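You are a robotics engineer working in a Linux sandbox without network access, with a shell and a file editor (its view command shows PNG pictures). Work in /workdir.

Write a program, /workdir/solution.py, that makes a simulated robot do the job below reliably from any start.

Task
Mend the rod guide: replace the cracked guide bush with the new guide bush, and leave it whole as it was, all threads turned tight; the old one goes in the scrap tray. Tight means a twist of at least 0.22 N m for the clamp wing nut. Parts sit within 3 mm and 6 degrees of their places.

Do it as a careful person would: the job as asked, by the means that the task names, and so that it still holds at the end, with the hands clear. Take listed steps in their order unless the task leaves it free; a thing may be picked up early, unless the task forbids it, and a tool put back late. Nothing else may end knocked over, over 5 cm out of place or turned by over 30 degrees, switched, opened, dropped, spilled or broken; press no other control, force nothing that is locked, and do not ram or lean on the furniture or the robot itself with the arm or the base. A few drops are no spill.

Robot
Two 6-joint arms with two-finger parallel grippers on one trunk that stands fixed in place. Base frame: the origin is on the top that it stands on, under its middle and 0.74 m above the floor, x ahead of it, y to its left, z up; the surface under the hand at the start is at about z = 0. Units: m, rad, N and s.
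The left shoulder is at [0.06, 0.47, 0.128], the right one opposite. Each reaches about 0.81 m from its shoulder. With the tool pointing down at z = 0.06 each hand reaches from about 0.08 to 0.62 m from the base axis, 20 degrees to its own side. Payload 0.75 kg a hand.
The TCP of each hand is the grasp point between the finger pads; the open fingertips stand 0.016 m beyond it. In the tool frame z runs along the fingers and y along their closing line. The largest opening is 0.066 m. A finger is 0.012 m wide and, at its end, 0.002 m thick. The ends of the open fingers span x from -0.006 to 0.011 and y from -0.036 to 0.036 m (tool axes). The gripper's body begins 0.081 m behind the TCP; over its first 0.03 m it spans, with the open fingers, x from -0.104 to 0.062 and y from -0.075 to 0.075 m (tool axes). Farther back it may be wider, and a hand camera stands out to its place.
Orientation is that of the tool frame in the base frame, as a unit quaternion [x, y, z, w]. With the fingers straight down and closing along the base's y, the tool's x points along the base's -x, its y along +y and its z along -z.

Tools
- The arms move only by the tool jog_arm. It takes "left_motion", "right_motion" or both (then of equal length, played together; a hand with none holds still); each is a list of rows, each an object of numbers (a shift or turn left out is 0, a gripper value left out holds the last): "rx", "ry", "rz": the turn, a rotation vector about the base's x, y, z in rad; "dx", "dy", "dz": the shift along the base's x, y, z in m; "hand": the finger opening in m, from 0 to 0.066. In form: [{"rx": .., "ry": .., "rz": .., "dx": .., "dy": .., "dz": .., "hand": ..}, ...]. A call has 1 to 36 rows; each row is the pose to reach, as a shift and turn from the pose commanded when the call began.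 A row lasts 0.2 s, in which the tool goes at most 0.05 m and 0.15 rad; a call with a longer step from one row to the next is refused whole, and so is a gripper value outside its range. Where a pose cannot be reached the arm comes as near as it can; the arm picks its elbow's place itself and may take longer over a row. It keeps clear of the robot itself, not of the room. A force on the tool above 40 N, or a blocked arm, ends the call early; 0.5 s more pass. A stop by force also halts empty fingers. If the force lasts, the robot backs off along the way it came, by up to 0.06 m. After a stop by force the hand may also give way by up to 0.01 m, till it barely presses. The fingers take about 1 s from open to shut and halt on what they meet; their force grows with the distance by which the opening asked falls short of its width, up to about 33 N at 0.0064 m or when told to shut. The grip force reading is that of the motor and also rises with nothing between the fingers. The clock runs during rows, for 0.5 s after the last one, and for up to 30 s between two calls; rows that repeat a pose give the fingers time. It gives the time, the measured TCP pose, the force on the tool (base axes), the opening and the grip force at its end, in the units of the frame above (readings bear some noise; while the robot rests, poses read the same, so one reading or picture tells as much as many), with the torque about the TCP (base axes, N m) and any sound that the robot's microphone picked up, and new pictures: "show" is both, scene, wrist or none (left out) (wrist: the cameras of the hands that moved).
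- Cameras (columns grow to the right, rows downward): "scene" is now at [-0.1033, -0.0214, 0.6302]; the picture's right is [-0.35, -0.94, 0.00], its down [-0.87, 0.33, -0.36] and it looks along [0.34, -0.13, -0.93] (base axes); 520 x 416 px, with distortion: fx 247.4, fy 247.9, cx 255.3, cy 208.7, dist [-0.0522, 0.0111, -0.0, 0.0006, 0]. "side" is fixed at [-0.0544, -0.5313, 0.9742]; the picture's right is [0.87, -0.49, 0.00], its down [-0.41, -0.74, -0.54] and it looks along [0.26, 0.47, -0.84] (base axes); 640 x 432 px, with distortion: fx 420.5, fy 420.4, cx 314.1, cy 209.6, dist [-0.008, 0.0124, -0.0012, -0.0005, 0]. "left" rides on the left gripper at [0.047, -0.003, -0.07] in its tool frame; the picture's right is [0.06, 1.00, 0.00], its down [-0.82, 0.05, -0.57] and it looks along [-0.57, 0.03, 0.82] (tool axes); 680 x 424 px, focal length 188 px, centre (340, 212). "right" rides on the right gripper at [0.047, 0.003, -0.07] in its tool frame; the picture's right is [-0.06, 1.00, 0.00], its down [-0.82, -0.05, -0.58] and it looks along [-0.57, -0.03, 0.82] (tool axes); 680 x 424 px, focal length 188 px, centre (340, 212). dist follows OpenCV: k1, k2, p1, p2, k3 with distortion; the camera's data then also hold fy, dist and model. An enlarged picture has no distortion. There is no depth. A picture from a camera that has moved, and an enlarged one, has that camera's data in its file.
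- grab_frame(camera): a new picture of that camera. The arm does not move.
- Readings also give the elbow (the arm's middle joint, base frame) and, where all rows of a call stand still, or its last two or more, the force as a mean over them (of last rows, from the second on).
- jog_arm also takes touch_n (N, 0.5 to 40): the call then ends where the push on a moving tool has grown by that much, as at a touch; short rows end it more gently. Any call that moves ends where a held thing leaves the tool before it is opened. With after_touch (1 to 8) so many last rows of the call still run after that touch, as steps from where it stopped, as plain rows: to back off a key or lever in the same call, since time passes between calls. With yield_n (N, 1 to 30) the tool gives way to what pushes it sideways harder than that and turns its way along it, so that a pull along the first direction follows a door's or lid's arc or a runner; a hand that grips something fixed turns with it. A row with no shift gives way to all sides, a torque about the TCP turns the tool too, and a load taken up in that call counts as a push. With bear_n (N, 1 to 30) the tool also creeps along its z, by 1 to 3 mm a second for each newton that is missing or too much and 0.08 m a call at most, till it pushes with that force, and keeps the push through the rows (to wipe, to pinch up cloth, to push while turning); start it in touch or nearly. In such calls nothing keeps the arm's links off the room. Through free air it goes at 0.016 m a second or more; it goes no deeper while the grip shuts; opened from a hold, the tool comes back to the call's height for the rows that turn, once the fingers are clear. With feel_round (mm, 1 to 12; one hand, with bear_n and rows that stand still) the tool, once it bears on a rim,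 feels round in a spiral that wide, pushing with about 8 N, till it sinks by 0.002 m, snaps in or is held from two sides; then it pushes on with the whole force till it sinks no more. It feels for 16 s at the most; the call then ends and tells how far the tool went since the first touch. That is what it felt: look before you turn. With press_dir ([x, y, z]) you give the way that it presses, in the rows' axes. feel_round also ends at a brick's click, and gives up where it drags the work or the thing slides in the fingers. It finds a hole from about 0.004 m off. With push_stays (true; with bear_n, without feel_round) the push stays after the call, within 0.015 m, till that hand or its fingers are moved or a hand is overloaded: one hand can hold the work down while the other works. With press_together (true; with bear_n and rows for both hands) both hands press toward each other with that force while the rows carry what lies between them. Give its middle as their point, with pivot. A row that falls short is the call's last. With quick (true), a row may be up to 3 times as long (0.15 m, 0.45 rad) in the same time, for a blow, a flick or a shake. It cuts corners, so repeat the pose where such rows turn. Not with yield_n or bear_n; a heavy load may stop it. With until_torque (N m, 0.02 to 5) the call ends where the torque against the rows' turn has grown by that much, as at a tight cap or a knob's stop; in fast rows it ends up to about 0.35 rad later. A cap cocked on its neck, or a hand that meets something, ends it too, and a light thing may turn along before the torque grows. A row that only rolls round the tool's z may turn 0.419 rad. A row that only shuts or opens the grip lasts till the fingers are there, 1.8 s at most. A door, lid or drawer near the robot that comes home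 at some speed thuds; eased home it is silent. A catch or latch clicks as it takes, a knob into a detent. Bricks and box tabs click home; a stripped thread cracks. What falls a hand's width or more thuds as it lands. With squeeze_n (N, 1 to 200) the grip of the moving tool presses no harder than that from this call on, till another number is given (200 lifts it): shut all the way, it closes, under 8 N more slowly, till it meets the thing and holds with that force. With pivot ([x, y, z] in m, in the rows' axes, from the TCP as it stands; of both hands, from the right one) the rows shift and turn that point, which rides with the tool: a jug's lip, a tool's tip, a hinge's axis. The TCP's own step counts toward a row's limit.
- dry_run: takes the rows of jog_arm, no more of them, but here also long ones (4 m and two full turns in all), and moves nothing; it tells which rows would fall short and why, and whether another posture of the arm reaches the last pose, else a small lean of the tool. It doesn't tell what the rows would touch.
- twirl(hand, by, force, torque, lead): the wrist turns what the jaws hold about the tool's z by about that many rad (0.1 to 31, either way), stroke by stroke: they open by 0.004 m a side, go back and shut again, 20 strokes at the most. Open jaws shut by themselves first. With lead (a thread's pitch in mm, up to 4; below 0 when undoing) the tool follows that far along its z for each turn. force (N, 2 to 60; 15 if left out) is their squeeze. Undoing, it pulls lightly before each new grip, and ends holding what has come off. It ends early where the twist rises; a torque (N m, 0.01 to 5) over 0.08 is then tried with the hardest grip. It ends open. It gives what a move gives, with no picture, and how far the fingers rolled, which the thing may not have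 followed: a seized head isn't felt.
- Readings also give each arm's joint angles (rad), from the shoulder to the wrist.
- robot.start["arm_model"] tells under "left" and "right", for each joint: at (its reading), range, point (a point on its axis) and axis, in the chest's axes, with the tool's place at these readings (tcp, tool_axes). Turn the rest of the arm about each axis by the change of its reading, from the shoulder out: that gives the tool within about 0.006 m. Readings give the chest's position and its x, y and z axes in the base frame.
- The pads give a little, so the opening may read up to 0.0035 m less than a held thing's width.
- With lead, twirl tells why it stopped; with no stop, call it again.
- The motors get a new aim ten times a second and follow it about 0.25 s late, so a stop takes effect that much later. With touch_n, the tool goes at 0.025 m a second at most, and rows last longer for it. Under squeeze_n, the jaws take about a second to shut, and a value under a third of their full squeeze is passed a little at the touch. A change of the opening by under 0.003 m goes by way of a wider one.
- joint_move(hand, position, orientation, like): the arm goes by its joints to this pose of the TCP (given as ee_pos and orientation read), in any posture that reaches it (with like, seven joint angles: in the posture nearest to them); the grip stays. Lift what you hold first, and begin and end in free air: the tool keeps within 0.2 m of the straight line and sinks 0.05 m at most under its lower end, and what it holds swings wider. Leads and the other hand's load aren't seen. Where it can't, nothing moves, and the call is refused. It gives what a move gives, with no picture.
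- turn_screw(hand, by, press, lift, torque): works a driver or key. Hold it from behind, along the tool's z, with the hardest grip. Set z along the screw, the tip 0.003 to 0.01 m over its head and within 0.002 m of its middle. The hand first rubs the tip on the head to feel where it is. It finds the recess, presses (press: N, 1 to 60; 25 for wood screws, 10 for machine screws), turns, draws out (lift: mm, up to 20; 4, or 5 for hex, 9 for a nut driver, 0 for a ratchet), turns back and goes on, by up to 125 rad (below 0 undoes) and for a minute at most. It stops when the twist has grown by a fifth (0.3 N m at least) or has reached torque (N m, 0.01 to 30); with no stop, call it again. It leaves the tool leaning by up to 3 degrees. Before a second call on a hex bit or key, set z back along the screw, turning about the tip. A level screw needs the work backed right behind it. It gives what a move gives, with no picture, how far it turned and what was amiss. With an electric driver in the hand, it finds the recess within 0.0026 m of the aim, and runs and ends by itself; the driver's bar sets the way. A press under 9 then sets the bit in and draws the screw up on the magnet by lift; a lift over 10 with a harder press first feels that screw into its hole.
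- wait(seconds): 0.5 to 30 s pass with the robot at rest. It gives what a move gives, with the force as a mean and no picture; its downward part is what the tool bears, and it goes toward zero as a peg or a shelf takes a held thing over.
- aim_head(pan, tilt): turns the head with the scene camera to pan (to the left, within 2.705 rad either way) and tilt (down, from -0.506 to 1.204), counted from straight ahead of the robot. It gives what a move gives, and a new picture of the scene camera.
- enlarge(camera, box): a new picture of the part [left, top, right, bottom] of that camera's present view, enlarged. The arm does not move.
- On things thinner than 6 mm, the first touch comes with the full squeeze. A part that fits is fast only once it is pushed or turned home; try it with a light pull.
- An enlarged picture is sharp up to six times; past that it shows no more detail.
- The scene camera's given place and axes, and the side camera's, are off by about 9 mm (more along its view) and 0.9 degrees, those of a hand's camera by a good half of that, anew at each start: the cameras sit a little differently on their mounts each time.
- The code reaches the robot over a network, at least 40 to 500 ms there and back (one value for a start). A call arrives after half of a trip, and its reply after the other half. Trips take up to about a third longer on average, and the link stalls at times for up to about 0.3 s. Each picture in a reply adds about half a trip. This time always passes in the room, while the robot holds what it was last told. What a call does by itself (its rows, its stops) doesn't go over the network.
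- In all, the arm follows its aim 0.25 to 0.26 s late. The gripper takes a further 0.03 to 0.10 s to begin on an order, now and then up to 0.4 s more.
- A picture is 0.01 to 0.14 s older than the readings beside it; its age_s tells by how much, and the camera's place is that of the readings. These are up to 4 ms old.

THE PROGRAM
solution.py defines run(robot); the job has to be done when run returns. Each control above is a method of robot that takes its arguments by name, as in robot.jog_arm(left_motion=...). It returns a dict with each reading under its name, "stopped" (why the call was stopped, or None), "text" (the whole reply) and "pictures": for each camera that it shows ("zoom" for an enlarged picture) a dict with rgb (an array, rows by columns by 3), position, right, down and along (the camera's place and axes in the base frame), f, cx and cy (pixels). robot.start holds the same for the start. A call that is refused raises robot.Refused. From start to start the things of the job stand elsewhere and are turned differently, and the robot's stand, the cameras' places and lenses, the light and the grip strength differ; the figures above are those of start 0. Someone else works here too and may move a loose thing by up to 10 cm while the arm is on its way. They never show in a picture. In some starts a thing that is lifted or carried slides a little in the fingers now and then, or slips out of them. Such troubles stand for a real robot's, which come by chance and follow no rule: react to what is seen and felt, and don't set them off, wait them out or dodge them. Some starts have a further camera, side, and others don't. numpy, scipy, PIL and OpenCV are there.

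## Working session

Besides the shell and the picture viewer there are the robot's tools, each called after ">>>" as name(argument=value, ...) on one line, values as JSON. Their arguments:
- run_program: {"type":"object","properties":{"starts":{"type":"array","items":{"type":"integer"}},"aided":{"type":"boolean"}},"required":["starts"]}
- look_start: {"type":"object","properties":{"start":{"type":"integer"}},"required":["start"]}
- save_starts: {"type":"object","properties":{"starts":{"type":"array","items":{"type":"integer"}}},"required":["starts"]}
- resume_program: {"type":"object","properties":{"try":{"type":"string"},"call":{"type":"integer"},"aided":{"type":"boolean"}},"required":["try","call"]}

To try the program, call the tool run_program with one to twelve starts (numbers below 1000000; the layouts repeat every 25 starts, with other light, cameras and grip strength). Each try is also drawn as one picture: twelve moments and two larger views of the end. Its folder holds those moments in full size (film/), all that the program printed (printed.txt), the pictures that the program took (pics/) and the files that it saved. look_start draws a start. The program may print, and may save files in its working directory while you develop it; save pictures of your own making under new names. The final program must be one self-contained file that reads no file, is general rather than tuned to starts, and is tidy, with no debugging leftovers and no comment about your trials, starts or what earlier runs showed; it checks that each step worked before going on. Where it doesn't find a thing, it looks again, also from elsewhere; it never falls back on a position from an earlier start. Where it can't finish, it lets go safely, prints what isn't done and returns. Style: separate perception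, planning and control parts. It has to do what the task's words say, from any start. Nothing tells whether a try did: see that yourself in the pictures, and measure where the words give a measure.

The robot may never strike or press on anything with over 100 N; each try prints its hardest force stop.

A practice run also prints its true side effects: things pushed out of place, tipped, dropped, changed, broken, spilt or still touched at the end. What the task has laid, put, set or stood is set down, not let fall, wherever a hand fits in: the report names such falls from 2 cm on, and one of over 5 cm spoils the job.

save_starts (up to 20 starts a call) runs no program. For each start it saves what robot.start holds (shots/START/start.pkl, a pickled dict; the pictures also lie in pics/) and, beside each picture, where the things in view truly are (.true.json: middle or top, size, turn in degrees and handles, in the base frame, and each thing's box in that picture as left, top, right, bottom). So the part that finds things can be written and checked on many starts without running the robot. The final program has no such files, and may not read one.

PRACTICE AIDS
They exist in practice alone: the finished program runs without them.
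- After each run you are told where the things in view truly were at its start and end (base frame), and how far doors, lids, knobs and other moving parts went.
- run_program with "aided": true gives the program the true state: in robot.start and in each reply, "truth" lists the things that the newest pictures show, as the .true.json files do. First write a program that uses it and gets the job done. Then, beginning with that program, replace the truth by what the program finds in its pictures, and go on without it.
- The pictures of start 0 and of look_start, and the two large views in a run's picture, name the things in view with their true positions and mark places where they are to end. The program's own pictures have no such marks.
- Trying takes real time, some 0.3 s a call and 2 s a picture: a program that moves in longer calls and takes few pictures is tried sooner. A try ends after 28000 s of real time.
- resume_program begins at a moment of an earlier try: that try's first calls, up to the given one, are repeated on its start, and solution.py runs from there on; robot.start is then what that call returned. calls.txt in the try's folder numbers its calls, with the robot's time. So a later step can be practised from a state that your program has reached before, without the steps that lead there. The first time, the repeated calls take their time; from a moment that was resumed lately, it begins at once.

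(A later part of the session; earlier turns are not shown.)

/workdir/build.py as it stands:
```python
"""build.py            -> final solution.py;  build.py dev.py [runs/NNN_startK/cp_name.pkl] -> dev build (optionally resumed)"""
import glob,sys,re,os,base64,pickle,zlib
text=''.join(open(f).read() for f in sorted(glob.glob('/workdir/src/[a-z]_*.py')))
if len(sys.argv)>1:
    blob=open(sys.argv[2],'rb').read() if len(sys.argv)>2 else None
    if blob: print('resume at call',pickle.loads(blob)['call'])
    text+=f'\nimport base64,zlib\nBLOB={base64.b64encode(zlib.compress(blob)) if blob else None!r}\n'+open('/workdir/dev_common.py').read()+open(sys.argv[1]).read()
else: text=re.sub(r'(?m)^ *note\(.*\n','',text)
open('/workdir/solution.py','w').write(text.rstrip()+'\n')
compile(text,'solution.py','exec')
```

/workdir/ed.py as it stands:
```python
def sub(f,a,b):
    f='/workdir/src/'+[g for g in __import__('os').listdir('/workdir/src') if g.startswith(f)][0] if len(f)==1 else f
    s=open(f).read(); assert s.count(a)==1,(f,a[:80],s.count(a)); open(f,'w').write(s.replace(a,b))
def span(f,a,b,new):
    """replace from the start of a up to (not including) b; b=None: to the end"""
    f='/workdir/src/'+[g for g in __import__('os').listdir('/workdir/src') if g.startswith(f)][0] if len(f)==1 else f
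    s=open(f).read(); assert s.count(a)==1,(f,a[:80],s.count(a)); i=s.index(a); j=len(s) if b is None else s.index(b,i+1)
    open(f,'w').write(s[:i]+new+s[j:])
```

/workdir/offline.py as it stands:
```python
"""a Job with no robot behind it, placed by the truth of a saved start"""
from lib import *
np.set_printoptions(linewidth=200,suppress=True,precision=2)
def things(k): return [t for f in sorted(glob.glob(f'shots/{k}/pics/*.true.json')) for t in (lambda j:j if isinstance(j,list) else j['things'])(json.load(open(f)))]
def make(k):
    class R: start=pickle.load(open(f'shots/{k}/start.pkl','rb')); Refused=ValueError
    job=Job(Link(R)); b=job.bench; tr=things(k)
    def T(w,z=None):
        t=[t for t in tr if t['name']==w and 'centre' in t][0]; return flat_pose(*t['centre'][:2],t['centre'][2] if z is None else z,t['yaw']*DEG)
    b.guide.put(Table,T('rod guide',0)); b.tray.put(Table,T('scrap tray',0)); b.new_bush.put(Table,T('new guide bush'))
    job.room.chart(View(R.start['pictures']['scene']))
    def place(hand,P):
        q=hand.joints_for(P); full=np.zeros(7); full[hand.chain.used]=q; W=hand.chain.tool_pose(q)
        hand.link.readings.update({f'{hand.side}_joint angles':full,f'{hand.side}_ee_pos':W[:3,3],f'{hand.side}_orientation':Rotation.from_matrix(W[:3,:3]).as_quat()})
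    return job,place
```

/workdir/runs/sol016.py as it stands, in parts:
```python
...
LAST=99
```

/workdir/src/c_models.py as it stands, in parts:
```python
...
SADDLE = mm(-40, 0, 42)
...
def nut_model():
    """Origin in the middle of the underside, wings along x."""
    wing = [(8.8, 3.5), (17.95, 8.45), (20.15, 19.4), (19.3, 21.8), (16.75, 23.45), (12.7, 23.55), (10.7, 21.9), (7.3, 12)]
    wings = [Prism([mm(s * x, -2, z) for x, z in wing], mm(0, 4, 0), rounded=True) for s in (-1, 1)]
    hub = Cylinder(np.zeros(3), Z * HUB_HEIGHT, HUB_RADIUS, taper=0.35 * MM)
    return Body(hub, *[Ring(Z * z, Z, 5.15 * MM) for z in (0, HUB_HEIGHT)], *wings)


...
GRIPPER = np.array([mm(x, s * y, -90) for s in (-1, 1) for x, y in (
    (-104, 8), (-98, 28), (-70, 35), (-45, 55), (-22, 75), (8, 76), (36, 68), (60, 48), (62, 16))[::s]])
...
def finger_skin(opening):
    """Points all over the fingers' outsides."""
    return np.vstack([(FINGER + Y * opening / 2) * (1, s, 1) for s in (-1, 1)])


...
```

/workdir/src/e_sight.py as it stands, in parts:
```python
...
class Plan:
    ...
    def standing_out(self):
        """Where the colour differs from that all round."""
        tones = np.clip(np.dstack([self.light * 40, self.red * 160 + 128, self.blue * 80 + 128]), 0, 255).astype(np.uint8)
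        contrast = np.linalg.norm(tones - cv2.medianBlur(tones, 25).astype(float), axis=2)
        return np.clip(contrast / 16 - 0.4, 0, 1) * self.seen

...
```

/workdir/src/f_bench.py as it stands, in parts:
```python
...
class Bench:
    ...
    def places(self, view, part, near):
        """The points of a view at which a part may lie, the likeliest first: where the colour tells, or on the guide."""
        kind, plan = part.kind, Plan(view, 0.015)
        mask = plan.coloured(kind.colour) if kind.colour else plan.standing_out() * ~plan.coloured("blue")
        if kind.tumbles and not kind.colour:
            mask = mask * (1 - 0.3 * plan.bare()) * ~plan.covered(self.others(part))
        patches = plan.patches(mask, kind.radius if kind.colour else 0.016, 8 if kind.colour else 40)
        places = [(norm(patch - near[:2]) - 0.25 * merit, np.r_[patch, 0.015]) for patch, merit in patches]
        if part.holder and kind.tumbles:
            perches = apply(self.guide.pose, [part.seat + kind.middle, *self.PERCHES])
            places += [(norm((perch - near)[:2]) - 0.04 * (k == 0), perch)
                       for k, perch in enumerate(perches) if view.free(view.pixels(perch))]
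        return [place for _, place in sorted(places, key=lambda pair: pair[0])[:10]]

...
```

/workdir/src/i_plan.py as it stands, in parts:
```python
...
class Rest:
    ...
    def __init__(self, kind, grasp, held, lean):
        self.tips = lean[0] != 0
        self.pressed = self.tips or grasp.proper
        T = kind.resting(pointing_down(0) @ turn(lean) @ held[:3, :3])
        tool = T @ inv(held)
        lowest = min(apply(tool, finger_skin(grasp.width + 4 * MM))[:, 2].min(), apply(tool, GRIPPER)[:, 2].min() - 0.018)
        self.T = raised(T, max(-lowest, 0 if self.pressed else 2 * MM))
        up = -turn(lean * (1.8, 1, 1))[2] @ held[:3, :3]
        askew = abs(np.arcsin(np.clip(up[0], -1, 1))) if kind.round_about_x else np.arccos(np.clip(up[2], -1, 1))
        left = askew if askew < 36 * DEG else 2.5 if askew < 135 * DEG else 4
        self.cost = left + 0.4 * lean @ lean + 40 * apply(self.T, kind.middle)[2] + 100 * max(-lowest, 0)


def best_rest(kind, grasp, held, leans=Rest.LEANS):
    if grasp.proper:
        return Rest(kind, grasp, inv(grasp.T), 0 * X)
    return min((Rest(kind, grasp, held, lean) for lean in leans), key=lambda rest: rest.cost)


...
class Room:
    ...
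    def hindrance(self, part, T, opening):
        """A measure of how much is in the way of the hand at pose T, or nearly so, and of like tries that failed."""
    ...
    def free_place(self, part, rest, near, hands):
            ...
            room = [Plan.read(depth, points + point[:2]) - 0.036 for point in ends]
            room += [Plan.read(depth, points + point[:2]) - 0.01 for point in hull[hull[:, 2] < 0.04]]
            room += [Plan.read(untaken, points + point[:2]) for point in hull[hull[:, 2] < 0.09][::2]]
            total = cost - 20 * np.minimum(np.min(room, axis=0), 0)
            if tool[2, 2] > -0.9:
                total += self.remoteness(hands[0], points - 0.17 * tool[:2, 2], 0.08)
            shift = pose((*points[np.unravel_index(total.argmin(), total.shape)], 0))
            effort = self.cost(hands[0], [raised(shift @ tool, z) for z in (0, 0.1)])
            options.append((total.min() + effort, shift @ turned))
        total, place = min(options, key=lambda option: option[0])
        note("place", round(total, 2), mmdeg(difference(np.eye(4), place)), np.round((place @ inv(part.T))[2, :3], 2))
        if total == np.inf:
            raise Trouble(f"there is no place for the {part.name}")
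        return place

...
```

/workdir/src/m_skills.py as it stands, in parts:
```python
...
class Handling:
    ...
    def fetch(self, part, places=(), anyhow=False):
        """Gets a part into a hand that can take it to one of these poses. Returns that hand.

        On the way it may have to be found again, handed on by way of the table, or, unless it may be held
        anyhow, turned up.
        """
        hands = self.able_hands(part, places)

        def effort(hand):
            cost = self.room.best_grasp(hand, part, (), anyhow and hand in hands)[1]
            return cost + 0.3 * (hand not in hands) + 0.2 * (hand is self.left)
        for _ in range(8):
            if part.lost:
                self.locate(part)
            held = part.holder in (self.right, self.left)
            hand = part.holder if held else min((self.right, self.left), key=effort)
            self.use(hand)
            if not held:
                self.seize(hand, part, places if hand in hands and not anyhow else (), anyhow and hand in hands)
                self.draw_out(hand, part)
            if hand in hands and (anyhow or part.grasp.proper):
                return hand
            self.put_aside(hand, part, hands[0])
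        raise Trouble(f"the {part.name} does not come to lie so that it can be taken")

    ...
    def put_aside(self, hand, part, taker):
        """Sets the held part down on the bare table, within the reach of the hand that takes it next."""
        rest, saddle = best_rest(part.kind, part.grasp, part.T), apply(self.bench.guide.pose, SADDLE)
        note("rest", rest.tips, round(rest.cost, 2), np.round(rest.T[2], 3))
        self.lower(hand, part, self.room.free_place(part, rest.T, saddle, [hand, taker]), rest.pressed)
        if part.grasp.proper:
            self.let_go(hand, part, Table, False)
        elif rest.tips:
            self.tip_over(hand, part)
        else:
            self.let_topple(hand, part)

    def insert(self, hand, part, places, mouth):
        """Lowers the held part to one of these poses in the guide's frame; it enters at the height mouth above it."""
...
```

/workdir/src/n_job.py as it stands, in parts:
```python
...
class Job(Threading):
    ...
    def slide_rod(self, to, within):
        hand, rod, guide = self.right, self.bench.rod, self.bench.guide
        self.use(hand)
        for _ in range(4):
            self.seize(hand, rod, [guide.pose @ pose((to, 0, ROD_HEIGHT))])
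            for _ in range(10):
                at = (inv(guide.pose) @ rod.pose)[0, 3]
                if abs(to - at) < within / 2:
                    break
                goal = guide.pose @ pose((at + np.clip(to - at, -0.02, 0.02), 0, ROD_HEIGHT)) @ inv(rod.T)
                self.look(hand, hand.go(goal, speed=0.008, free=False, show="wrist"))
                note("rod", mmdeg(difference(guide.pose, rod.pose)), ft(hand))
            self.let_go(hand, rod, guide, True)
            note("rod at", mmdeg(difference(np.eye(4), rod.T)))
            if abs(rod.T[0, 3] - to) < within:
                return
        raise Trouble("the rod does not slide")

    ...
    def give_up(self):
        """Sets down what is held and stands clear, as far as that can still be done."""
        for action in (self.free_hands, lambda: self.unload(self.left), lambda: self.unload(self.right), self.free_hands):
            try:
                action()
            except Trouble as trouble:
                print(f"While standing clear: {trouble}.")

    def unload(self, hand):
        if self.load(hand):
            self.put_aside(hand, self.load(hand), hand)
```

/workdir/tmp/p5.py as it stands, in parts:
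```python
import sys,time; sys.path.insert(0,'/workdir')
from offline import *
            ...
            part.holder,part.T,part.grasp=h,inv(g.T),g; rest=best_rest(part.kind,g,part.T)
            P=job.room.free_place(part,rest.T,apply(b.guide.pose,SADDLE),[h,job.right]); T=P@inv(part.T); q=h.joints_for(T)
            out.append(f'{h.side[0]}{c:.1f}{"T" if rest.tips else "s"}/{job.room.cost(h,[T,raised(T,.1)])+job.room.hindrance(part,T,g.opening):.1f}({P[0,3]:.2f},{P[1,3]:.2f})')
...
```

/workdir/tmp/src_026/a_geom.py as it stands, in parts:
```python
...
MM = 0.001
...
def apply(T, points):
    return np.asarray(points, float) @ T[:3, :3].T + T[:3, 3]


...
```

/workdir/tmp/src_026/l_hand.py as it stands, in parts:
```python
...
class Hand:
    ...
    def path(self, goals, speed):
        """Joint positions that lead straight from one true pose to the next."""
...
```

```bash
cd /workdir; cat > tmp/e84.py <<'E'
import sys; sys.path.insert(0,'/workdir')
from ed import *
sub('m','''        """Sets the held part down on the bare table, within the reach of the hand that takes it next."""
        rest, saddle = best_rest(part.kind, part.grasp, part.T), apply(self.bench.guide.pose, SADDLE)
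''','''        """Sets the held part down on the bare table: to right it, or else for the hand that takes it next."""
        rest, saddle = best_rest(part.kind, part.grasp, part.T), apply(self.bench.guide.pose, SADDLE)
        hands = [hand, taker] if part.grasp.proper else [hand]
''')
sub('m','saddle, [hand, taker]), rest.pressed)','saddle, hands), rest.pressed)')
sub('i','''            options.append((total.min() + effort, shift @ turned))
''','''            effort += self.hindrance(part, shift @ tool, part.grasp.opening)
            options.append((total.min() + effort, shift @ turned))
''')
sub('m','''        for _ in range(8):
            if part.lost:''','''        for _ in range(10):
            if part.lost:''')
E
python3 tmp/e84.py; sed -i 's/,\[h,job.right\])/,[h])/' tmp/p5.py; time python3 tmp/p5.py
```

```text
0 r1.9T/0.1(0.12,-0.14) l1.8T/0.0(0.30,0.20) r4.2T/0.0(0.26,-0.25) l5.4T/0.0(0.32,0.22) l2.0T/0.0(0.29,0.20) r2.0T/0.0(0.20,-0.22) 0.9
1 r1.8T/0.0(0.27,-0.17) l1.8T/0.1(0.36,0.20) l4.2T/0.0(0.40,0.29) l4.5T/0.0(0.43,0.25) r2.0T/0.0(0.27,-0.17) l2.0T/0.0(0.25,0.06) 0.9
2 r3.6s/0.0(0.16,0.04) r2.2T/0.1(0.24,-0.22) r4.2T/0.2(0.29,-0.18) l4.5T/0.0(0.36,0.19) l2.0T/0.0(0.33,0.18) l2.0T/0.0(0.33,0.18) 0.9
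3 l1.8T/0.1(0.41,0.20) l1.8T/0.1(0.41,0.20) r4.2T/0.0(0.26,-0.23) l4.2T/0.1(0.05,0.14) r2.0T/0.0(0.26,-0.19) l2.0T/0.0(0.34,0.11) 1.1
4 r3.7s/0.0(0.10,-0.11) l1.8T/0.0(0.24,0.19) r4.3T/0.0(0.32,-0.28) l4.2T/0.0(0.32,0.20) l2.1T/0.0(0.23,0.20) l2.2T/0.0(0.23,0.20) 1.2
5 r3.7T/0.1(0.33,-0.35) l4.2s/0.0(0.19,-0.02) l4.2T/0.1(0.26,0.20) l4.3T/0.0(0.31,0.22) r2.8T/0.0(0.20,-0.25) l2.0T/0.0(0.24,0.14) 0.9
6 l1.8T/0.2(0.36,0.35) r2.0T/0.2(0.25,-0.19) r4.6T/0.0(0.31,-0.26) l4.2T/0.4(0.37,0.35) r2.1T/0.1(0.06,-0.14) l2.0T/0.2(0.35,0.35) 1.2
7 l3.5T/0.0(0.36,0.25) l3.6s/0.0(0.14,0.07) l5.0T/0.0(0.37,0.17) l4.2T/0.0(0.44,0.26) l2.0T/0.0(0.36,0.21) l2.0T/0.0(0.36,0.20) 1.0
8 r2.7T/0.1(0.28,-0.23) r2.6T/0.0(0.28,-0.23) r4.2T/0.0(0.05,-0.17) l4.2T/0.5(0.38,0.26) l2.0T/0.1(0.15,0.07) l2.0T/0.1(0.15,0.07) 1.1
9 l1.8T/0.7(0.12,0.11) r3.0T/0.1(0.24,-0.15) l4.2T/0.4(0.34,0.40) l5.0T/0.0(0.04,0.14) l2.0T/0.1(0.16,0.13) l2.0T/0.0(0.04,0.17) 1.3
10 l2.2T/0.0(0.38,0.27) l1.8T/0.0(0.38,0.27) l4.4T/0.0(0.42,0.31) l4.2T/0.0(0.42,0.31) l2.0T/0.2(0.11,0.10) l2.0T/0.0(0.15,0.10) 1.0
11 r1.8T/0.0(0.02,-0.22) l3.6s/0.0(0.16,0.04) r4.2T/0.1(0.33,-0.26) l4.2T/0.1(0.35,0.21) r2.0T/0.2(0.31,-0.27) l2.0T/0.0(0.33,0.11) 0.9
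real	1m17.707s
user	1m16.854s
sys	0m0.129s
```

```bash
cd /workdir; cat chk.py | head -30; python3 build.py; python3 chk.py
```

```text
"""crude static check of the built solution: unknown names / attributes, unused definitions, long lines"""
import ast,builtins,re,sys,numpy as np,cv2,collections
from scipy.spatial.transform import Rotation
s=open('/workdir/solution.py').read(); t=ast.parse(s)
defs=set(); loads=collections.Counter(); attrs=collections.Counter(); adefs=set()
for n in ast.walk(t):
    if isinstance(n,(ast.FunctionDef,ast.ClassDef)): defs.add(n.name); adefs.add(n.name)
    elif isinstance(n,ast.arg): defs.add(n.arg)
    elif isinstance(n,ast.alias): defs.add(n.asname or n.name)
    elif isinstance(n,ast.ExceptHandler) and n.name: defs.add(n.name)
    elif isinstance(n,ast.Name):
        if isinstance(n.ctx,ast.Load): loads[n.id]+=1
        else: defs.add(n.id); adefs.add(n.id)
    elif isinstance(n,ast.Attribute):
        if isinstance(n.ctx,ast.Load): attrs[n.attr]+=1
        else: adefs.add(n.attr)
known=set().union(*map(dir,(np,cv2,Rotation,np.ndarray,np.linalg,np.random,np.random.Generator,list,dict,str,collections.deque,np.maximum,np.testing)))
print('unknown names',[n for n in loads if n not in defs and not hasattr(builtins,n)])
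print('unknown attrs',[a for a in attrs if a not in adefs and a not in known])
print('unused',[d for d in (defs|adefs) if not loads[d] and not attrs[d] and d[0]!='_'])
print('long lines',[(i+1,len(l)) for i,l in enumerate(s.split('\n')) if len(l)>120]); print(len(s.split('\n')),'lines')
unknown names []
unknown attrs ['Refused']
unused []
long lines [(297, 123), (720, 122), (888, 121), (1158, 122), (2244, 122)]
2266 lines
```

```bash
cd /workdir; cat > tmp/e85.py <<'E'
import sys; sys.path.insert(0,'/workdir')
from ed import *
sub('c','''    wing = [(8.8, 3.5), (17.95, 8.45), (20.15, 19.4), (19.3, 21.8), (16.75, 23.45), (12.7, 23.55), (10.7, 21.9), (7.3, 12)]
''','''    wing = [(8.8, 3.5), (17.95, 8.45), (20.15, 19.4), (19.3, 21.8), (16.75, 23.45), (12.7, 23.55), (10.7, 21.9),
            (7.3, 12)]
''')
sub('e','''        tones = np.clip(np.dstack([self.light * 40, self.red * 160 + 128, self.blue * 80 + 128]), 0, 255).astype(np.uint8)
''','''        tones = np.dstack([self.light * 40, self.red * 160 + 128, self.blue * 80 + 128])
        tones = np.clip(tones, 0, 255).astype(np.uint8)
''')
sub('f','''        """The points of a view at which a part may lie, the likeliest first: where the colour tells, or on the guide."""''','''        """The points of a view at which a part may lie, the likeliest first: by colour, or on the guide."""''')
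sub('i','''        lowest = min(apply(tool, finger_skin(grasp.width + 4 * MM))[:, 2].min(), apply(tool, GRIPPER)[:, 2].min() - 0.018)
''','''        fingers, body = apply(tool, finger_skin(grasp.width + 4 * MM)), apply(tool, GRIPPER)
        lowest = min(fingers[:, 2].min(), body[:, 2].min() - 0.018)
''')
sub('n','''        for action in (self.free_hands, lambda: self.unload(self.left), lambda: self.unload(self.right), self.free_hands):
''','''        unloading = [lambda hand=hand: self.unload(hand) for hand in (self.left, self.right)]
        for action in (self.free_hands, *unloading, self.free_hands):
''')
E
python3 tmp/e85.py; python3 build.py; python3 chk.py; sed -i 's/^STEP=\[0\]; DROPS=.*/STEP=[0]; DROPS=1; LAST=99/' dev1.py; python3 build.py dev1.py; cp -r src tmp/src_027
```

```text
unknown names []
unknown attrs ['Refused']
unused []
long lines []
2270 lines
```

>>> run_program(starts=[175,176,177,178,179,180,181,182,183,184,185,186], aided=true)

```text
start 175: the program ran to its end; ended at 2195 s after 763 calls; force stops 0; side effects: guide worn was dropped, not set down; picture: runs/027_start175/film.png
truly, at the start (base frame, m): rod guide middle [0.198, -0.034, 0.038], turned -55.0 degrees; new guide bush middle [0.216, 0.152, 0.027], turned 9.0 degrees; shift rod middle [0.208, -0.048, 0.042], turned -55.0 degrees; bush clamp middle [0.176, -0.001, 0.051], turned -55.0 degrees; clamp wing nut middle [0.141, -0.026, 0.071], turned -55.0 degrees; clamp wing nut middle [0.21, 0.023, 0.071], turned -55.0 degrees; cracked guide bush middle [0.176, -0.001, 0.042], turned -55.0 degrees; scrap tray top [0.11, -0.29, 0.004], turned -127.0 degrees; blue work t-shirt middle [0.404, 0.557, 0.048], its own corners (two of the hem, then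 the upper outer ends) [[0.42, 0.581, 0.071], [0.314, 0.531, 0.005], [0.39, 0.574, 0.005], [0.468, 0.439, 0.005]], the middle of its top edge [0.419, 0.511, 0.01], 13% lying open; wash basket middle [0.398, 0.55, 0.02], turned -90.0 degrees; folded work t-shirt middle [0.387, -0.594, 0.029], turned -89.0 degrees; folded work t-shirt middle [0.404, -0.589, 0.009], turned -91.0 degrees; rod guide leaflet middle [0.492, -0.126, 0.133], turned -77.0 degrees; scrap tray middle [0.11, -0.29, 0.015], turned -127.0 degrees; first cream parts board middle [0.131, 0.247, 0.013], turned -91.0 degrees
truly, at the end (base frame, m): rod guide middle [0.198, -0.035, 0.038], turned -55.0 degrees; new guide bush middle [0.216, 0.152, 0.027], turned 9.0 degrees; shift rod middle [0.25, -0.108, 0.04], turned -56.0 degrees; bush clamp middle [0.06, -0.144, 0.009], turned 31.0 degrees; clamp wing nut middle [0.102, -0.11, 0.012], turned -89.0 degrees; clamp wing nut middle [0.137, -0.163, 0.012], turned -89.0 degrees; cracked guide bush middle [0.116, -0.285, 0.021], turned -49.0 degrees; scrap tray top [0.11, -0.29, 0.004], turned -127.0 degrees; scrap tray middle [0.11, -0.29, 0.015], turned -127.0 degrees; first cream parts board middle [0.131, 0.247, 0.013], turned -91.0 degrees; blue work t-shirt middle [0.404, 0.557, 0.048], its own corners (two of the hem, then the upper outer ends) [[0.42, 0.581, 0.071], [0.314, 0.531, 0.005], [0.39, 0.574, 0.005], [0.468, 0.439, 0.005]], the middle of its top edge [0.419, 0.511, 0.01], 13% lying open; wash basket middle [0.398, 0.55, 0.02], turned -90.0 degrees; folded work t-shirt middle [0.387, -0.594, 0.029], turned -89.0 degrees; rod guide leaflet middle [0.492, -0.126, 0.133], turned -77.0 degrees; folded work t-shirt middle [0.404, -0.589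, 0.009], turned -91.0 degrees
gave up: 5 the cracked bush is not to be found

start 176: the program ran to its end; ended at 1029 s after 534 calls; force stops 0; side effects: none; picture: runs/027_start176/film.png
truly, at the start (base frame, m): rod guide middle [0.155, -0.042, 0.038], turned -71.0 degrees; new guide bush middle [0.195, 0.177, 0.027], turned -17.0 degrees; shift rod middle [0.16, -0.057, 0.042], turned -71.0 degrees; bush clamp middle [0.142, -0.004, 0.051], turned -71.0 degrees; clamp wing nut middle [0.102, -0.018, 0.071], turned -71.0 degrees; clamp wing nut middle [0.181, 0.01, 0.071], turned -71.0 degrees; cracked guide bush middle [0.142, -0.004, 0.042], turned -71.0 degrees; scrap tray top [0.232, -0.299, 0.004], turned -55.0 degrees; rod guide leaflet middle [0.514, -0.11, 0.133], turned -87.0 degrees; scrap tray middle [0.232, -0.299, 0.015], turned -55.0 degrees; first cream parts board middle [0.195, 0.223, 0.013], turned -96.0 degrees; folded work t-shirt middle [0.387, -0.594, 0.029], turned -89.0 degrees; folded work t-shirt middle [0.404, -0.589, 0.009], turned -91.0 degrees
truly, at the end (base frame, m): rod guide middle [0.155, -0.042, 0.038], turned -71.0 degrees; new guide bush middle [0.142, -0.004, 0.042], turned -71.0 degrees; shift rod middle [0.161, -0.058, 0.042], turned -71.0 degrees; bush clamp middle [0.142, -0.004, 0.051], turned -71.0 degrees; clamp wing nut middle [0.102, -0.018, 0.071], turned 107.0 degrees; clamp wing nut middle [0.181, 0.01, 0.071], turned -144.0 degrees; cracked guide bush middle [0.238, -0.301, 0.021], turned -55.0 degrees; scrap tray top [0.232, -0.299, 0.004], turned -55.0 degrees; scrap tray middle [0.232, -0.299, 0.015], turned -55.0 degrees; first cream parts board middle [0.195,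 0.223, 0.013], turned -96.0 degrees; blue work t-shirt middle [0.404, 0.557, 0.048], its own corners (two of the hem, then the upper outer ends) [[0.42, 0.581, 0.071], [0.314, 0.531, 0.005], [0.39, 0.574, 0.005], [0.468, 0.439, 0.005]], the middle of its top edge [0.419, 0.511, 0.01], 13% lying open; wash basket middle [0.398, 0.55, 0.02], turned -90.0 degrees; folded work t-shirt middle [0.387, -0.594, 0.029], turned -89.0 degrees; folded work t-shirt middle [0.404, -0.589, 0.009], turned -91.0 degrees; rod guide leaflet middle [0.514, -0.11, 0.133], turned -87.0 degrees
done

start 177: the program ran to its end; ended at 1045 s after 537 calls; force stops 0; side effects: none; picture: runs/027_start177/film.png
truly, at the start (base frame, m): rod guide middle [0.219, -0.058, 0.038], turned -132.0 degrees; new guide bush middle [-0.023, 0.135, 0.017], turned -34.0 degrees; shift rod middle [0.208, -0.07, 0.042], turned -132.0 degrees; bush clamp middle [0.246, -0.028, 0.051], turned -132.0 degrees; clamp wing nut middle [0.214, 0.0, 0.071], turned -132.0 degrees; clamp wing nut middle [0.277, -0.057, 0.071], turned -132.0 degrees; cracked guide bush middle [0.246, -0.028, 0.042], turned -132.0 degrees; scrap tray top [0.113, -0.266, 0.004], turned -99.0 degrees; blue work t-shirt middle [0.404, 0.557, 0.048], its own corners (two of the hem, then the upper outer ends) [[0.42, 0.581, 0.071], [0.314, 0.531, 0.005], [0.39, 0.574, 0.005], [0.468, 0.44, 0.005]], the middle of its top edge [0.419, 0.512, 0.01], 13% lying open; wash basket middle [0.398, 0.55, 0.02], turned -90.0 degrees; first cream parts board middle [0.18, 0.249, 0.013], turned -93.0 degrees; scrap tray middle [0.113, -0.266, 0.015], turned -99.0 degrees; folded work t-shirt middle [0.387, -0.594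, 0.029], turned -89.0 degrees
truly, at the end (base frame, m): rod guide middle [0.219, -0.058, 0.038], turned -132.0 degrees; new guide bush middle [0.246, -0.028, 0.042], turned 48.0 degrees; shift rod middle [0.208, -0.07, 0.042], turned -132.0 degrees; bush clamp middle [0.246, -0.028, 0.051], turned -132.0 degrees; clamp wing nut middle [0.215, 0.0, 0.071], turned -112.0 degrees; clamp wing nut middle [0.277, -0.057, 0.071], turned -37.0 degrees; cracked guide bush middle [0.112, -0.263, 0.021], turned 173.0 degrees; scrap tray top [0.111, -0.263, 0.004], turned -97.0 degrees; first cream parts board middle [0.18, 0.249, 0.013], turned -93.0 degrees; scrap tray middle [0.111, -0.263, 0.015], turned -97.0 degrees; blue work t-shirt middle [0.404, 0.557, 0.048], its own corners (two of the hem, then the upper outer ends) [[0.42, 0.581, 0.071], [0.314, 0.531, 0.005], [0.39, 0.574, 0.005], [0.468, 0.44, 0.005]], the middle of its top edge [0.419, 0.512, 0.01], 13% lying open; wash basket middle [0.398, 0.55, 0.02], turned -90.0 degrees; folded work t-shirt middle [0.387, -0.594, 0.029], turned -89.0 degrees; folded work t-shirt middle [0.404, -0.589, 0.009], turned -91.0 degrees
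done

start 178: the program ran to its end; ended at 1104 s after 551 calls; force stops 0; side effects: none; picture: runs/027_start178/film.png
truly, at the start (base frame, m): rod guide middle [0.235, -0.029, 0.038], turned -104.0 degrees; new guide bush middle [0.224, 0.143, 0.027], turned 4.0 degrees; shift rod middle [0.231, -0.045, 0.042], turned -104.0 degrees; bush clamp middle [0.244, 0.01, 0.051], turned -104.0 degrees; clamp wing nut middle [0.204, 0.02, 0.071], turned -104.0 degrees; clamp wing nut middle [0.285, 0.0, 0.071], turned -104.0 degrees; cracked guide bush middle [0.244, 0.01, 0.042], turned -104.0 degrees; scrap tray top [0.06, -0.289, 0.004], turned -108.0 degrees; folded work t-shirt middle [0.387, -0.594, 0.029], turned -89.0 degrees; folded work t-shirt middle [0.404, -0.589, 0.009], turned -91.0 degrees; rod guide leaflet middle [0.502, -0.104, 0.133], turned -93.0 degrees; first cream parts board middle [0.226, 0.238, 0.013], turned -81.0 degrees
truly, at the end (base frame, m): rod guide middle [0.235, -0.029, 0.038], turned -104.0 degrees; new guide bush middle [0.244, 0.01, 0.042], turned 77.0 degrees; shift rod middle [0.231, -0.046, 0.042], turned -103.0 degrees; bush clamp middle [0.245, 0.01, 0.051], turned -104.0 degrees; clamp wing nut middle [0.204, 0.02, 0.071], turned 25.0 degrees; clamp wing nut middle [0.285, 0.0, 0.071], turned 52.0 degrees; cracked guide bush middle [0.059, -0.296, 0.021], turned -19.0 degrees; scrap tray top [0.06, -0.289, 0.004], turned -108.0 degrees; first cream parts board middle [0.226, 0.238, 0.013], turned -81.0 degrees; scrap tray middle [0.06, -0.289, 0.015], turned -108.0 degrees; blue work t-shirt middle [0.404, 0.557, 0.048], its own corners (two of the hem, then the upper outer ends) [[0.42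, 0.581, 0.071], [0.314, 0.531, 0.005], [0.39, 0.574, 0.005], [0.468, 0.439, 0.005]], the middle of its top edge [0.419, 0.511, 0.01], 13% lying open; wash basket middle [0.398, 0.55, 0.02], turned -90.0 degrees; folded work t-shirt middle [0.387, -0.594, 0.029], turned -89.0 degrees; folded work t-shirt middle [0.404, -0.589, 0.009], turned -91.0 degrees; rod guide leaflet middle [0.502, -0.104, 0.133], turned -93.0 degrees
done

start 179: the program ran to its end; ended at 559 s after 253 calls; force stops 0; side effects: none; picture: runs/027_start179/film.png
truly, at the start (base frame, m): rod guide middle [0.196, -0.039, 0.038], turned -63.0 degrees; new guide bush middle [0.121, 0.196, 0.027], turned -158.0 degrees; shift rod middle [0.204, -0.054, 0.042], turned -63.0 degrees; bush clamp middle [0.178, -0.003, 0.051], turned -63.0 degrees; clamp wing nut middle [0.141, -0.023, 0.071], turned -63.0 degrees; clamp wing nut middle [0.215, 0.016, 0.071], turned -63.0 degrees; cracked guide bush middle [0.178, -0.003, 0.042], turned -63.0 degrees; scrap tray top [0.185, -0.285, 0.004], turned -121.0 degrees; rod guide leaflet middle [0.48, -0.008, 0.133], turned -104.0 degrees; folded work t-shirt middle [0.387, -0.594, 0.029], turned -89.0 degrees; scrap tray middle [0.185, -0.285, 0.015], turned -121.0 degrees; first cream parts board middle [0.089, 0.234, 0.013], turned -94.0 degrees; folded work t-shirt middle [0.404, -0.589, 0.009], turned -91.0 degrees
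truly, at the end (base frame, m): rod guide middle [0.196, -0.039, 0.038], turned -63.0 degrees; new guide bush middle [0.121, 0.196, 0.027], turned -158.0 degrees; shift rod middle [0.238, -0.12, 0.04], turned -63.0 degrees; bush clamp middle [0.039, -0.133, 0.009], turned 0.0 degrees; clamp wing nut middle [0.015, -0.098, 0.012], turned 90.0 degrees; clamp wing nut middle [0.112, -0.16, 0.012], turned -119.0 degrees; cracked guide bush middle [0.191, -0.285, 0.021], turned -30.0 degrees; scrap tray top [0.185, -0.285, 0.004], turned -121.0 degrees; scrap tray middle [0.185, -0.285, 0.015], turned -121.0 degrees; first cream parts board middle [0.089, 0.234, 0.013], turned -94.0 degrees; blue work t-shirt middle [0.404, 0.557, 0.048], its own corners (two of the hem, then the upper outer ends) [[0.42, 0.581, 0.071], [0.314, 0.531, 0.005], [0.39, 0.574, 0.005], [0.468, 0.439, 0.005]], the middle of its top edge [0.419, 0.511, 0.01], 13% lying open; wash basket middle [0.398, 0.55, 0.02], turned -90.0 degrees; folded work t-shirt middle [0.387, -0.594, 0.029], turned -89.0 degrees; folded work t-shirt middle [0.404, -0.589, 0.009], turned -91.0 degrees; rod guide leaflet middle [0.48, -0.008, 0.133], turned -104.0 degrees
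gave up: 6 the rod guide is not where it was

start 180: the program ran to its end; ended at 1082 s after 529 calls; force stops 0; side effects: none; picture: runs/027_start180/film.png
truly, at the start (base frame, m): rod guide middle [0.301, -0.084, 0.038], turned -88.0 degrees; new guide bush middle [0.23, 0.082, 0.017], turned 34.0 degrees; shift rod middle [0.302, -0.101, 0.042], turned -88.0 degrees; bush clamp middle [0.3, -0.044, 0.051], turned -88.0 degrees; clamp wing nut middle [0.258, -0.046, 0.071], turned -88.0 degrees; clamp wing nut middle [0.342, -0.043, 0.071], turned -88.0 degrees; cracked guide bush middle [0.3, -0.044, 0.042], turned -88.0 degrees; scrap tray top [0.121, -0.147, 0.004], turned -117.0 degrees; folded work t-shirt middle [0.387, -0.544, 0.029], turned -89.0 degrees; rod guide leaflet middle [0.494, -0.028, 0.133], turned -89.0 degrees; folded work t-shirt middle [0.404, -0.539, 0.009], turned -91.0 degrees; scrap tray middle [0.121, -0.147, 0.015], turned -117.0 degrees; first cream parts board middle [0.095, 0.284, 0.013], turned -92.0 degrees
truly, at the end (base frame, m): rod guide middle [0.301, -0.084, 0.038], turned -88.0 degrees; new guide bush middle [0.3, -0.044, 0.042], turned -88.0 degrees; shift rod middle [0.302, -0.101, 0.042], turned -88.0 degrees; bush clamp middle [0.3, -0.044, 0.051], turned -88.0 degrees; clamp wing nut middle [0.258, -0.046, 0.071], turned 19.0 degrees; clamp wing nut middle [0.342, -0.043, 0.071], turned 66.0 degrees; cracked guide bush middle [0.127, -0.151, 0.021], turned 153.0 degrees; scrap tray top [0.121, -0.146, 0.004], turned -116.0 degrees; first cream parts board middle [0.095, 0.284, 0.013], turned -92.0 degrees; scrap tray middle [0.121, -0.146, 0.015], turned -116.0 degrees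; folded work t-shirt middle [0.387, -0.544, 0.029], turned -89.0 degrees; folded work t-shirt middle [0.404, -0.539, 0.009], turned -91.0 degrees; blue work t-shirt middle [0.404, 0.607, 0.048], its own corners (two of the hem, then the upper outer ends) [[0.42, 0.631, 0.071], [0.314, 0.581, 0.005], [0.39, 0.624, 0.005], [0.468, 0.49, 0.005]], the middle of its top edge [0.419, 0.562, 0.01], 13% lying open; wash basket middle [0.398, 0.6, 0.02], turned -90.0 degrees; rod guide leaflet middle [0.494, -0.028, 0.133], turned -89.0 degrees
done

start 181: the program ran to its end; ended at 1189 s after 548 calls; force stops 0; side effects: none; picture: runs/027_start181/film.png
truly, at the start (base frame, m): rod guide middle [0.197, -0.031, 0.038], turned -122.0 degrees; new guide bush middle [0.243, 0.125, 0.022], turned -17.0 degrees; shift rod middle [0.189, -0.045, 0.042], turned -122.0 degrees; bush clamp middle [0.218, 0.003, 0.051], turned -122.0 degrees; clamp wing nut middle [0.183, 0.025, 0.071], turned -122.0 degrees; clamp wing nut middle [0.254, -0.019, 0.071], turned -122.0 degrees; cracked guide bush middle [0.218, 0.003, 0.042], turned -122.0 degrees; scrap tray top [0.151, -0.292, 0.004], turned -84.0 degrees; rod guide leaflet middle [0.441, 0.031, 0.133], turned -96.0 degrees; scrap tray middle [0.151, -0.292, 0.015], turned -84.0 degrees; first cream parts board middle [0.126, 0.241, 0.013], turned -92.0 degrees; folded work t-shirt middle [0.387, -0.594, 0.029], turned -89.0 degrees; folded work t-shirt middle [0.404, -0.589, 0.009], turned -91.0 degrees
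truly, at the end (base frame, m): rod guide middle [0.197, -0.031, 0.038], turned -122.0 degrees; new guide bush middle [0.219, 0.003, 0.042], turned 58.0 degrees; shift rod middle [0.188, -0.046, 0.042], turned -122.0 degrees; bush clamp middle [0.219, 0.003, 0.051], turned -122.0 degrees; clamp wing nut middle [0.183, 0.025, 0.071], turned 17.0 degrees; clamp wing nut middle [0.254, -0.019, 0.071], turned -28.0 degrees; cracked guide bush middle [0.156, -0.294, 0.021], turned -174.0 degrees; scrap tray top [0.151, -0.292, 0.004], turned -84.0 degrees; scrap tray middle [0.151, -0.292, 0.015], turned -84.0 degrees; first cream parts board middle [0.126, 0.241, 0.013], turned -92.0 degrees; blue work t-shirt middle [0.404, 0.557, 0.048], its own corners (two of the hem, then the upper outer ends) [[0.42, 0.581, 0.071], [0.314, 0.531, 0.005], [0.39, 0.574, 0.005], [0.468, 0.439, 0.005]], the middle of its top edge [0.419, 0.511, 0.01], 13% lying open; wash basket middle [0.398, 0.55, 0.02], turned -90.0 degrees; folded work t-shirt middle [0.387, -0.594, 0.029], turned -89.0 degrees; folded work t-shirt middle [0.404, -0.589, 0.009], turned -91.0 degrees; rod guide leaflet middle [0.441, 0.031, 0.133], turned -96.0 degrees
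done

start 182: the program ran to its end; ended at 1418 s after 702 calls; force stops 0; side effects: none; picture: runs/027_start182/film.png
truly, at the start (base frame, m): rod guide middle [0.262, -0.039, 0.038], turned -88.0 degrees; new guide bush middle [0.15, -0.028, 0.017], turned -28.0 degrees; shift rod middle [0.262, -0.055, 0.042], turned -88.0 degrees; bush clamp middle [0.261, 0.001, 0.051], turned -88.0 degrees; clamp wing nut middle [0.219, 0.0, 0.071], turned -88.0 degrees; clamp wing nut middle [0.303, 0.003, 0.071], turned -88.0 degrees; cracked guide bush middle [0.261, 0.001, 0.042], turned -88.0 degrees; scrap tray top [0.065, -0.215, 0.004], turned -123.0 degrees; rod guide leaflet middle [0.479, -0.132, 0.133], turned -89.0 degrees; first cream parts board middle [0.181, 0.23, 0.013], turned -77.0 degrees; scrap tray middle [0.065, -0.215, 0.015], turned -123.0 degrees; folded work t-shirt middle [0.387, -0.594, 0.029], turned -89.0 degrees; folded work t-shirt middle [0.404, -0.589, 0.009], turned -91.0 degrees
truly, at the end (base frame, m): rod guide middle [0.262, -0.039, 0.038], turned -88.0 degrees; new guide bush middle [0.26, 0.001, 0.042], turned -88.0 degrees; shift rod middle [0.263, -0.056, 0.042], turned -88.0 degrees; bush clamp middle [0.26, 0.001, 0.051], turned 92.0 degrees; clamp wing nut middle [0.219, 0.0, 0.071], turned -173.0 degrees; clamp wing nut middle [0.303, 0.003, 0.071], turned 19.0 degrees; cracked guide bush middle [0.068, -0.218, 0.021], turned -33.0 degrees; scrap tray top [0.065, -0.215, 0.004], turned -123.0 degrees; first cream parts board middle [0.181, 0.23, 0.013], turned -77.0 degrees; scrap tray middle [0.065, -0.215, 0.015], turned -123.0 degrees; blue work t-shirt middle [0.404, 0.557, 0.048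], its own corners (two of the hem, then the upper outer ends) [[0.42, 0.581, 0.071], [0.314, 0.531, 0.005], [0.39, 0.574, 0.005], [0.468, 0.439, 0.005]], the middle of its top edge [0.419, 0.511, 0.01], 13% lying open; wash basket middle [0.398, 0.55, 0.02], turned -90.0 degrees; folded work t-shirt middle [0.387, -0.594, 0.029], turned -89.0 degrees; rod guide leaflet middle [0.484, -0.131, 0.133], turned -88.0 degrees; folded work t-shirt middle [0.404, -0.589, 0.009], turned -91.0 degrees
done

start 183: the program ran to its end; ended at 1103 s after 506 calls; force stops 0; side effects: none; picture: runs/027_start183/film.png
truly, at the start (base frame, m): rod guide middle [0.246, -0.053, 0.038], turned -53.0 degrees; new guide bush middle [0.229, 0.127, 0.024], turned -94.0 degrees; shift rod middle [0.256, -0.067, 0.042], turned -53.0 degrees; bush clamp middle [0.222, -0.022, 0.051], turned -53.0 degrees; clamp wing nut middle [0.189, -0.047, 0.071], turned -53.0 degrees; clamp wing nut middle [0.255, 0.004, 0.071], turned -53.0 degrees; cracked guide bush middle [0.222, -0.022, 0.042], turned -53.0 degrees; scrap tray top [0.147, -0.289, 0.004], turned -51.0 degrees; rod guide leaflet middle [0.521, 0.043, 0.133], turned -90.0 degrees; scrap tray middle [0.147, -0.289, 0.015], turned -51.0 degrees; first cream parts board middle [0.152, 0.238, 0.013], turned -87.0 degrees; folded work t-shirt middle [0.387, -0.594, 0.029], turned -89.0 degrees; folded work t-shirt middle [0.404, -0.589, 0.009], turned -91.0 degrees
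truly, at the end (base frame, m): rod guide middle [0.246, -0.053, 0.038], turned -53.0 degrees; new guide bush middle [0.222, -0.021, 0.042], turned 127.0 degrees; shift rod middle [0.257, -0.067, 0.042], turned -53.0 degrees; bush clamp middle [0.222, -0.021, 0.051], turned 127.0 degrees; clamp wing nut middle [0.189, -0.047, 0.071], turned 37.0 degrees; clamp wing nut middle [0.256, 0.004, 0.071], turned -125.0 degrees; cracked guide bush middle [0.153, -0.295, 0.021], turned -51.0 degrees; scrap tray top [0.147, -0.289, 0.004], turned -51.0 degrees; scrap tray middle [0.147, -0.289, 0.015], turned -51.0 degrees; first cream parts board middle [0.152, 0.238, 0.013], turned -87.0 degrees; blue work t-shirt middle [0.404, 0.557, 0.048], its own corners (two of the hem, then the upper outer ends) [[0.42, 0.581, 0.071], [0.314, 0.531, 0.005], [0.39, 0.574, 0.005], [0.468, 0.44, 0.005]], the middle of its top edge [0.419, 0.512, 0.01], 13% lying open; wash basket middle [0.398, 0.55, 0.02], turned -90.0 degrees; folded work t-shirt middle [0.387, -0.594, 0.029], turned -89.0 degrees; folded work t-shirt middle [0.404, -0.589, 0.009], turned -91.0 degrees; rod guide leaflet middle [0.521, 0.043, 0.133], turned -90.0 degrees
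done

start 184: the program ran to its end; ended at 1362 s after 636 calls; force stops 0; side effects: none; picture: runs/027_start184/film.png
truly, at the start (base frame, m): rod guide middle [0.197, -0.01, 0.038], turned -134.0 degrees; new guide bush middle [0.227, 0.206, 0.027], turned 28.0 degrees; shift rod middle [0.185, -0.022, 0.042], turned -134.0 degrees; bush clamp middle [0.225, 0.019, 0.051], turned -134.0 degrees; clamp wing nut middle [0.195, 0.048, 0.071], turned -134.0 degrees; clamp wing nut middle [0.255, -0.011, 0.071], turned -134.0 degrees; cracked guide bush middle [0.225, 0.019, 0.042], turned -134.0 degrees; scrap tray top [0.086, -0.23, 0.004], turned -93.0 degrees; rod guide leaflet middle [0.467, 0.096, 0.133], turned -94.0 degrees; first cream parts board middle [0.191, 0.273, 0.013], turned -87.0 degrees; scrap tray middle [0.086, -0.23, 0.015], turned -93.0 degrees; folded work t-shirt middle [0.387, -0.544, 0.029], turned -89.0 degrees
truly, at the end (base frame, m): rod guide middle [0.197, -0.01, 0.038], turned -134.0 degrees; new guide bush middle [0.225, 0.019, 0.042], turned 46.0 degrees; shift rod middle [0.185, -0.022, 0.042], turned -134.0 degrees; bush clamp middle [0.225, 0.02, 0.051], turned -134.0 degrees; clamp wing nut middle [0.195, 0.048, 0.071], turned 51.0 degrees; clamp wing nut middle [0.255, -0.011, 0.071], turned -177.0 degrees; cracked guide bush middle [0.087, -0.228, 0.021], turned 178.0 degrees; scrap tray top [0.086, -0.229, 0.004], turned -93.0 degrees; first cream parts board middle [0.191, 0.273, 0.013], turned -87.0 degrees; scrap tray middle [0.086, -0.229, 0.015], turned -93.0 degrees; folded work t-shirt middle [0.387, -0.544, 0.029], turned -89.0 degrees; folded work t-shirt middle [0.404, -0.539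, 0.009], turned -91.0 degrees; rod guide leaflet middle [0.467, 0.096, 0.133], turned -94.0 degrees; blue work t-shirt middle [0.404, 0.607, 0.048], its own corners (two of the hem, then the upper outer ends) [[0.42, 0.631, 0.071], [0.314, 0.581, 0.005], [0.39, 0.624, 0.005], [0.468, 0.489, 0.005]], the middle of its top edge [0.419, 0.561, 0.01], 13% lying open; wash basket middle [0.398, 0.6, 0.02], turned -90.0 degrees
done

start 185: the program ran to its end; ended at 987 s after 504 calls; force stops 0; side effects: none; picture: runs/027_start185/film.png
truly, at the start (base frame, m): rod guide middle [0.219, -0.048, 0.038], turned -85.0 degrees; new guide bush middle [-0.018, 0.125, 0.017], turned -95.0 degrees; shift rod middle [0.22, -0.064, 0.042], turned -85.0 degrees; bush clamp middle [0.215, -0.008, 0.051], turned -85.0 degrees; clamp wing nut middle [0.173, -0.012, 0.071], turned -85.0 degrees; clamp wing nut middle [0.257, -0.004, 0.071], turned -85.0 degrees; cracked guide bush middle [0.215, -0.008, 0.042], turned -85.0 degrees; scrap tray top [0.173, -0.323, 0.004], turned -98.0 degrees; folded work t-shirt middle [0.387, -0.594, 0.029], turned -89.0 degrees; folded work t-shirt middle [0.404, -0.589, 0.009], turned -91.0 degrees; rod guide leaflet middle [0.524, -0.077, 0.133], turned -95.0 degrees; first cream parts board middle [0.209, 0.223, 0.013], turned -104.0 degrees; scrap tray middle [0.173, -0.323, 0.015], turned -98.0 degrees
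truly, at the end (base frame, m): rod guide middle [0.219, -0.048, 0.038], turned -85.0 degrees; new guide bush middle [0.215, -0.008, 0.042], turned 95.0 degrees; shift rod middle [0.22, -0.064, 0.042], turned -85.0 degrees; bush clamp middle [0.215, -0.008, 0.051], turned -84.0 degrees; clamp wing nut middle [0.173, -0.012, 0.071], turned 72.0 degrees; clamp wing nut middle [0.257, -0.004, 0.071], turned 8.0 degrees; cracked guide bush middle [0.168, -0.319, 0.021], turned -8.0 degrees; scrap tray top [0.174, -0.323, 0.004], turned -98.0 degrees; scrap tray middle [0.174, -0.323, 0.015], turned -98.0 degrees; first cream parts board middle [0.209, 0.223, 0.013], turned -104.0 degrees; blue work t-shirt middle [0.404, 0.557, 0.048], its own corners (two of the hem, then the upper outer ends) [[0.42, 0.581, 0.071], [0.314, 0.531, 0.005], [0.39, 0.574, 0.005], [0.468, 0.439, 0.005]], the middle of its top edge [0.419, 0.511, 0.01], 13% lying open; wash basket middle [0.398, 0.55, 0.02], turned -90.0 degrees; folded work t-shirt middle [0.387, -0.594, 0.029], turned -89.0 degrees; folded work t-shirt middle [0.404, -0.589, 0.009], turned -91.0 degrees; rod guide leaflet middle [0.524, -0.077, 0.133], turned -95.0 degrees
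done

start 186: the program ran to its end; ended at 1019 s after 477 calls; force stops 0; side effects: none; picture: runs/027_start186/film.png
truly, at the start (base frame, m): rod guide middle [0.201, -0.129, 0.038], turned -79.0 degrees; new guide bush middle [0.28, 0.041, 0.017], turned -85.0 degrees; shift rod middle [0.204, -0.146, 0.042], turned -79.0 degrees; bush clamp middle [0.194, -0.09, 0.051], turned -79.0 degrees; clamp wing nut middle [0.153, -0.098, 0.071], turned -79.0 degrees; clamp wing nut middle [0.235, -0.082, 0.071], turned -79.0 degrees; cracked guide bush middle [0.194, -0.09, 0.042], turned -79.0 degrees; scrap tray top [0.218, -0.356, 0.004], turned -101.0 degrees; blue work t-shirt middle [0.404, 0.507, 0.048], its own corners (two of the hem, then the upper outer ends) [[0.42, 0.531, 0.071], [0.314, 0.481, 0.005], [0.39, 0.524, 0.005], [0.468, 0.389, 0.005]], the middle of its top edge [0.419, 0.461, 0.01], 13% lying open; wash basket middle [0.398, 0.5, 0.02], turned -90.0 degrees; folded work t-shirt middle [0.387, -0.644, 0.029], turned -89.0 degrees; folded work t-shirt middle [0.404, -0.639, 0.009], turned -91.0 degrees; scrap tray middle [0.218, -0.356, 0.015], turned -101.0 degrees; first cream parts board middle [0.156, 0.206, 0.013], turned -89.0 degrees
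truly, at the end (base frame, m): rod guide middle [0.201, -0.129, 0.038], turned -79.0 degrees; new guide bush middle [0.194, -0.09, 0.042], turned -79.0 degrees; shift rod middle [0.205, -0.146, 0.042], turned -79.0 degrees; bush clamp middle [0.194, -0.089, 0.051], turned -79.0 degrees; clamp wing nut middle [0.152, -0.098, 0.071], turned -104.0 degrees; clamp wing nut middle [0.235, -0.082, 0.071], turned -153.0 degrees; cracked guide bush middle [0.224, -0.351, 0.021], turned -10.0 degrees; scrap tray top [0.219, -0.346, 0.004], turned -101.0 degrees; scrap tray middle [0.219, -0.346, 0.015], turned -101.0 degrees; first cream parts board middle [0.156, 0.206, 0.013], turned -89.0 degrees; blue work t-shirt middle [0.404, 0.507, 0.048], its own corners (two of the hem, then the upper outer ends) [[0.42, 0.531, 0.071], [0.314, 0.481, 0.005], [0.39, 0.524, 0.005], [0.468, 0.389, 0.005]], the middle of its top edge [0.419, 0.461, 0.01], 13% lying open; wash basket middle [0.398, 0.5, 0.02], turned -90.0 degrees; folded work t-shirt middle [0.387, -0.644, 0.029], turned -89.0 degrees; folded work t-shirt middle [0.404, -0.639, 0.009], turned -91.0 degrees; rod guide leaflet middle [0.511, -0.037, 0.133], turned -89.0 degrees
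done
```

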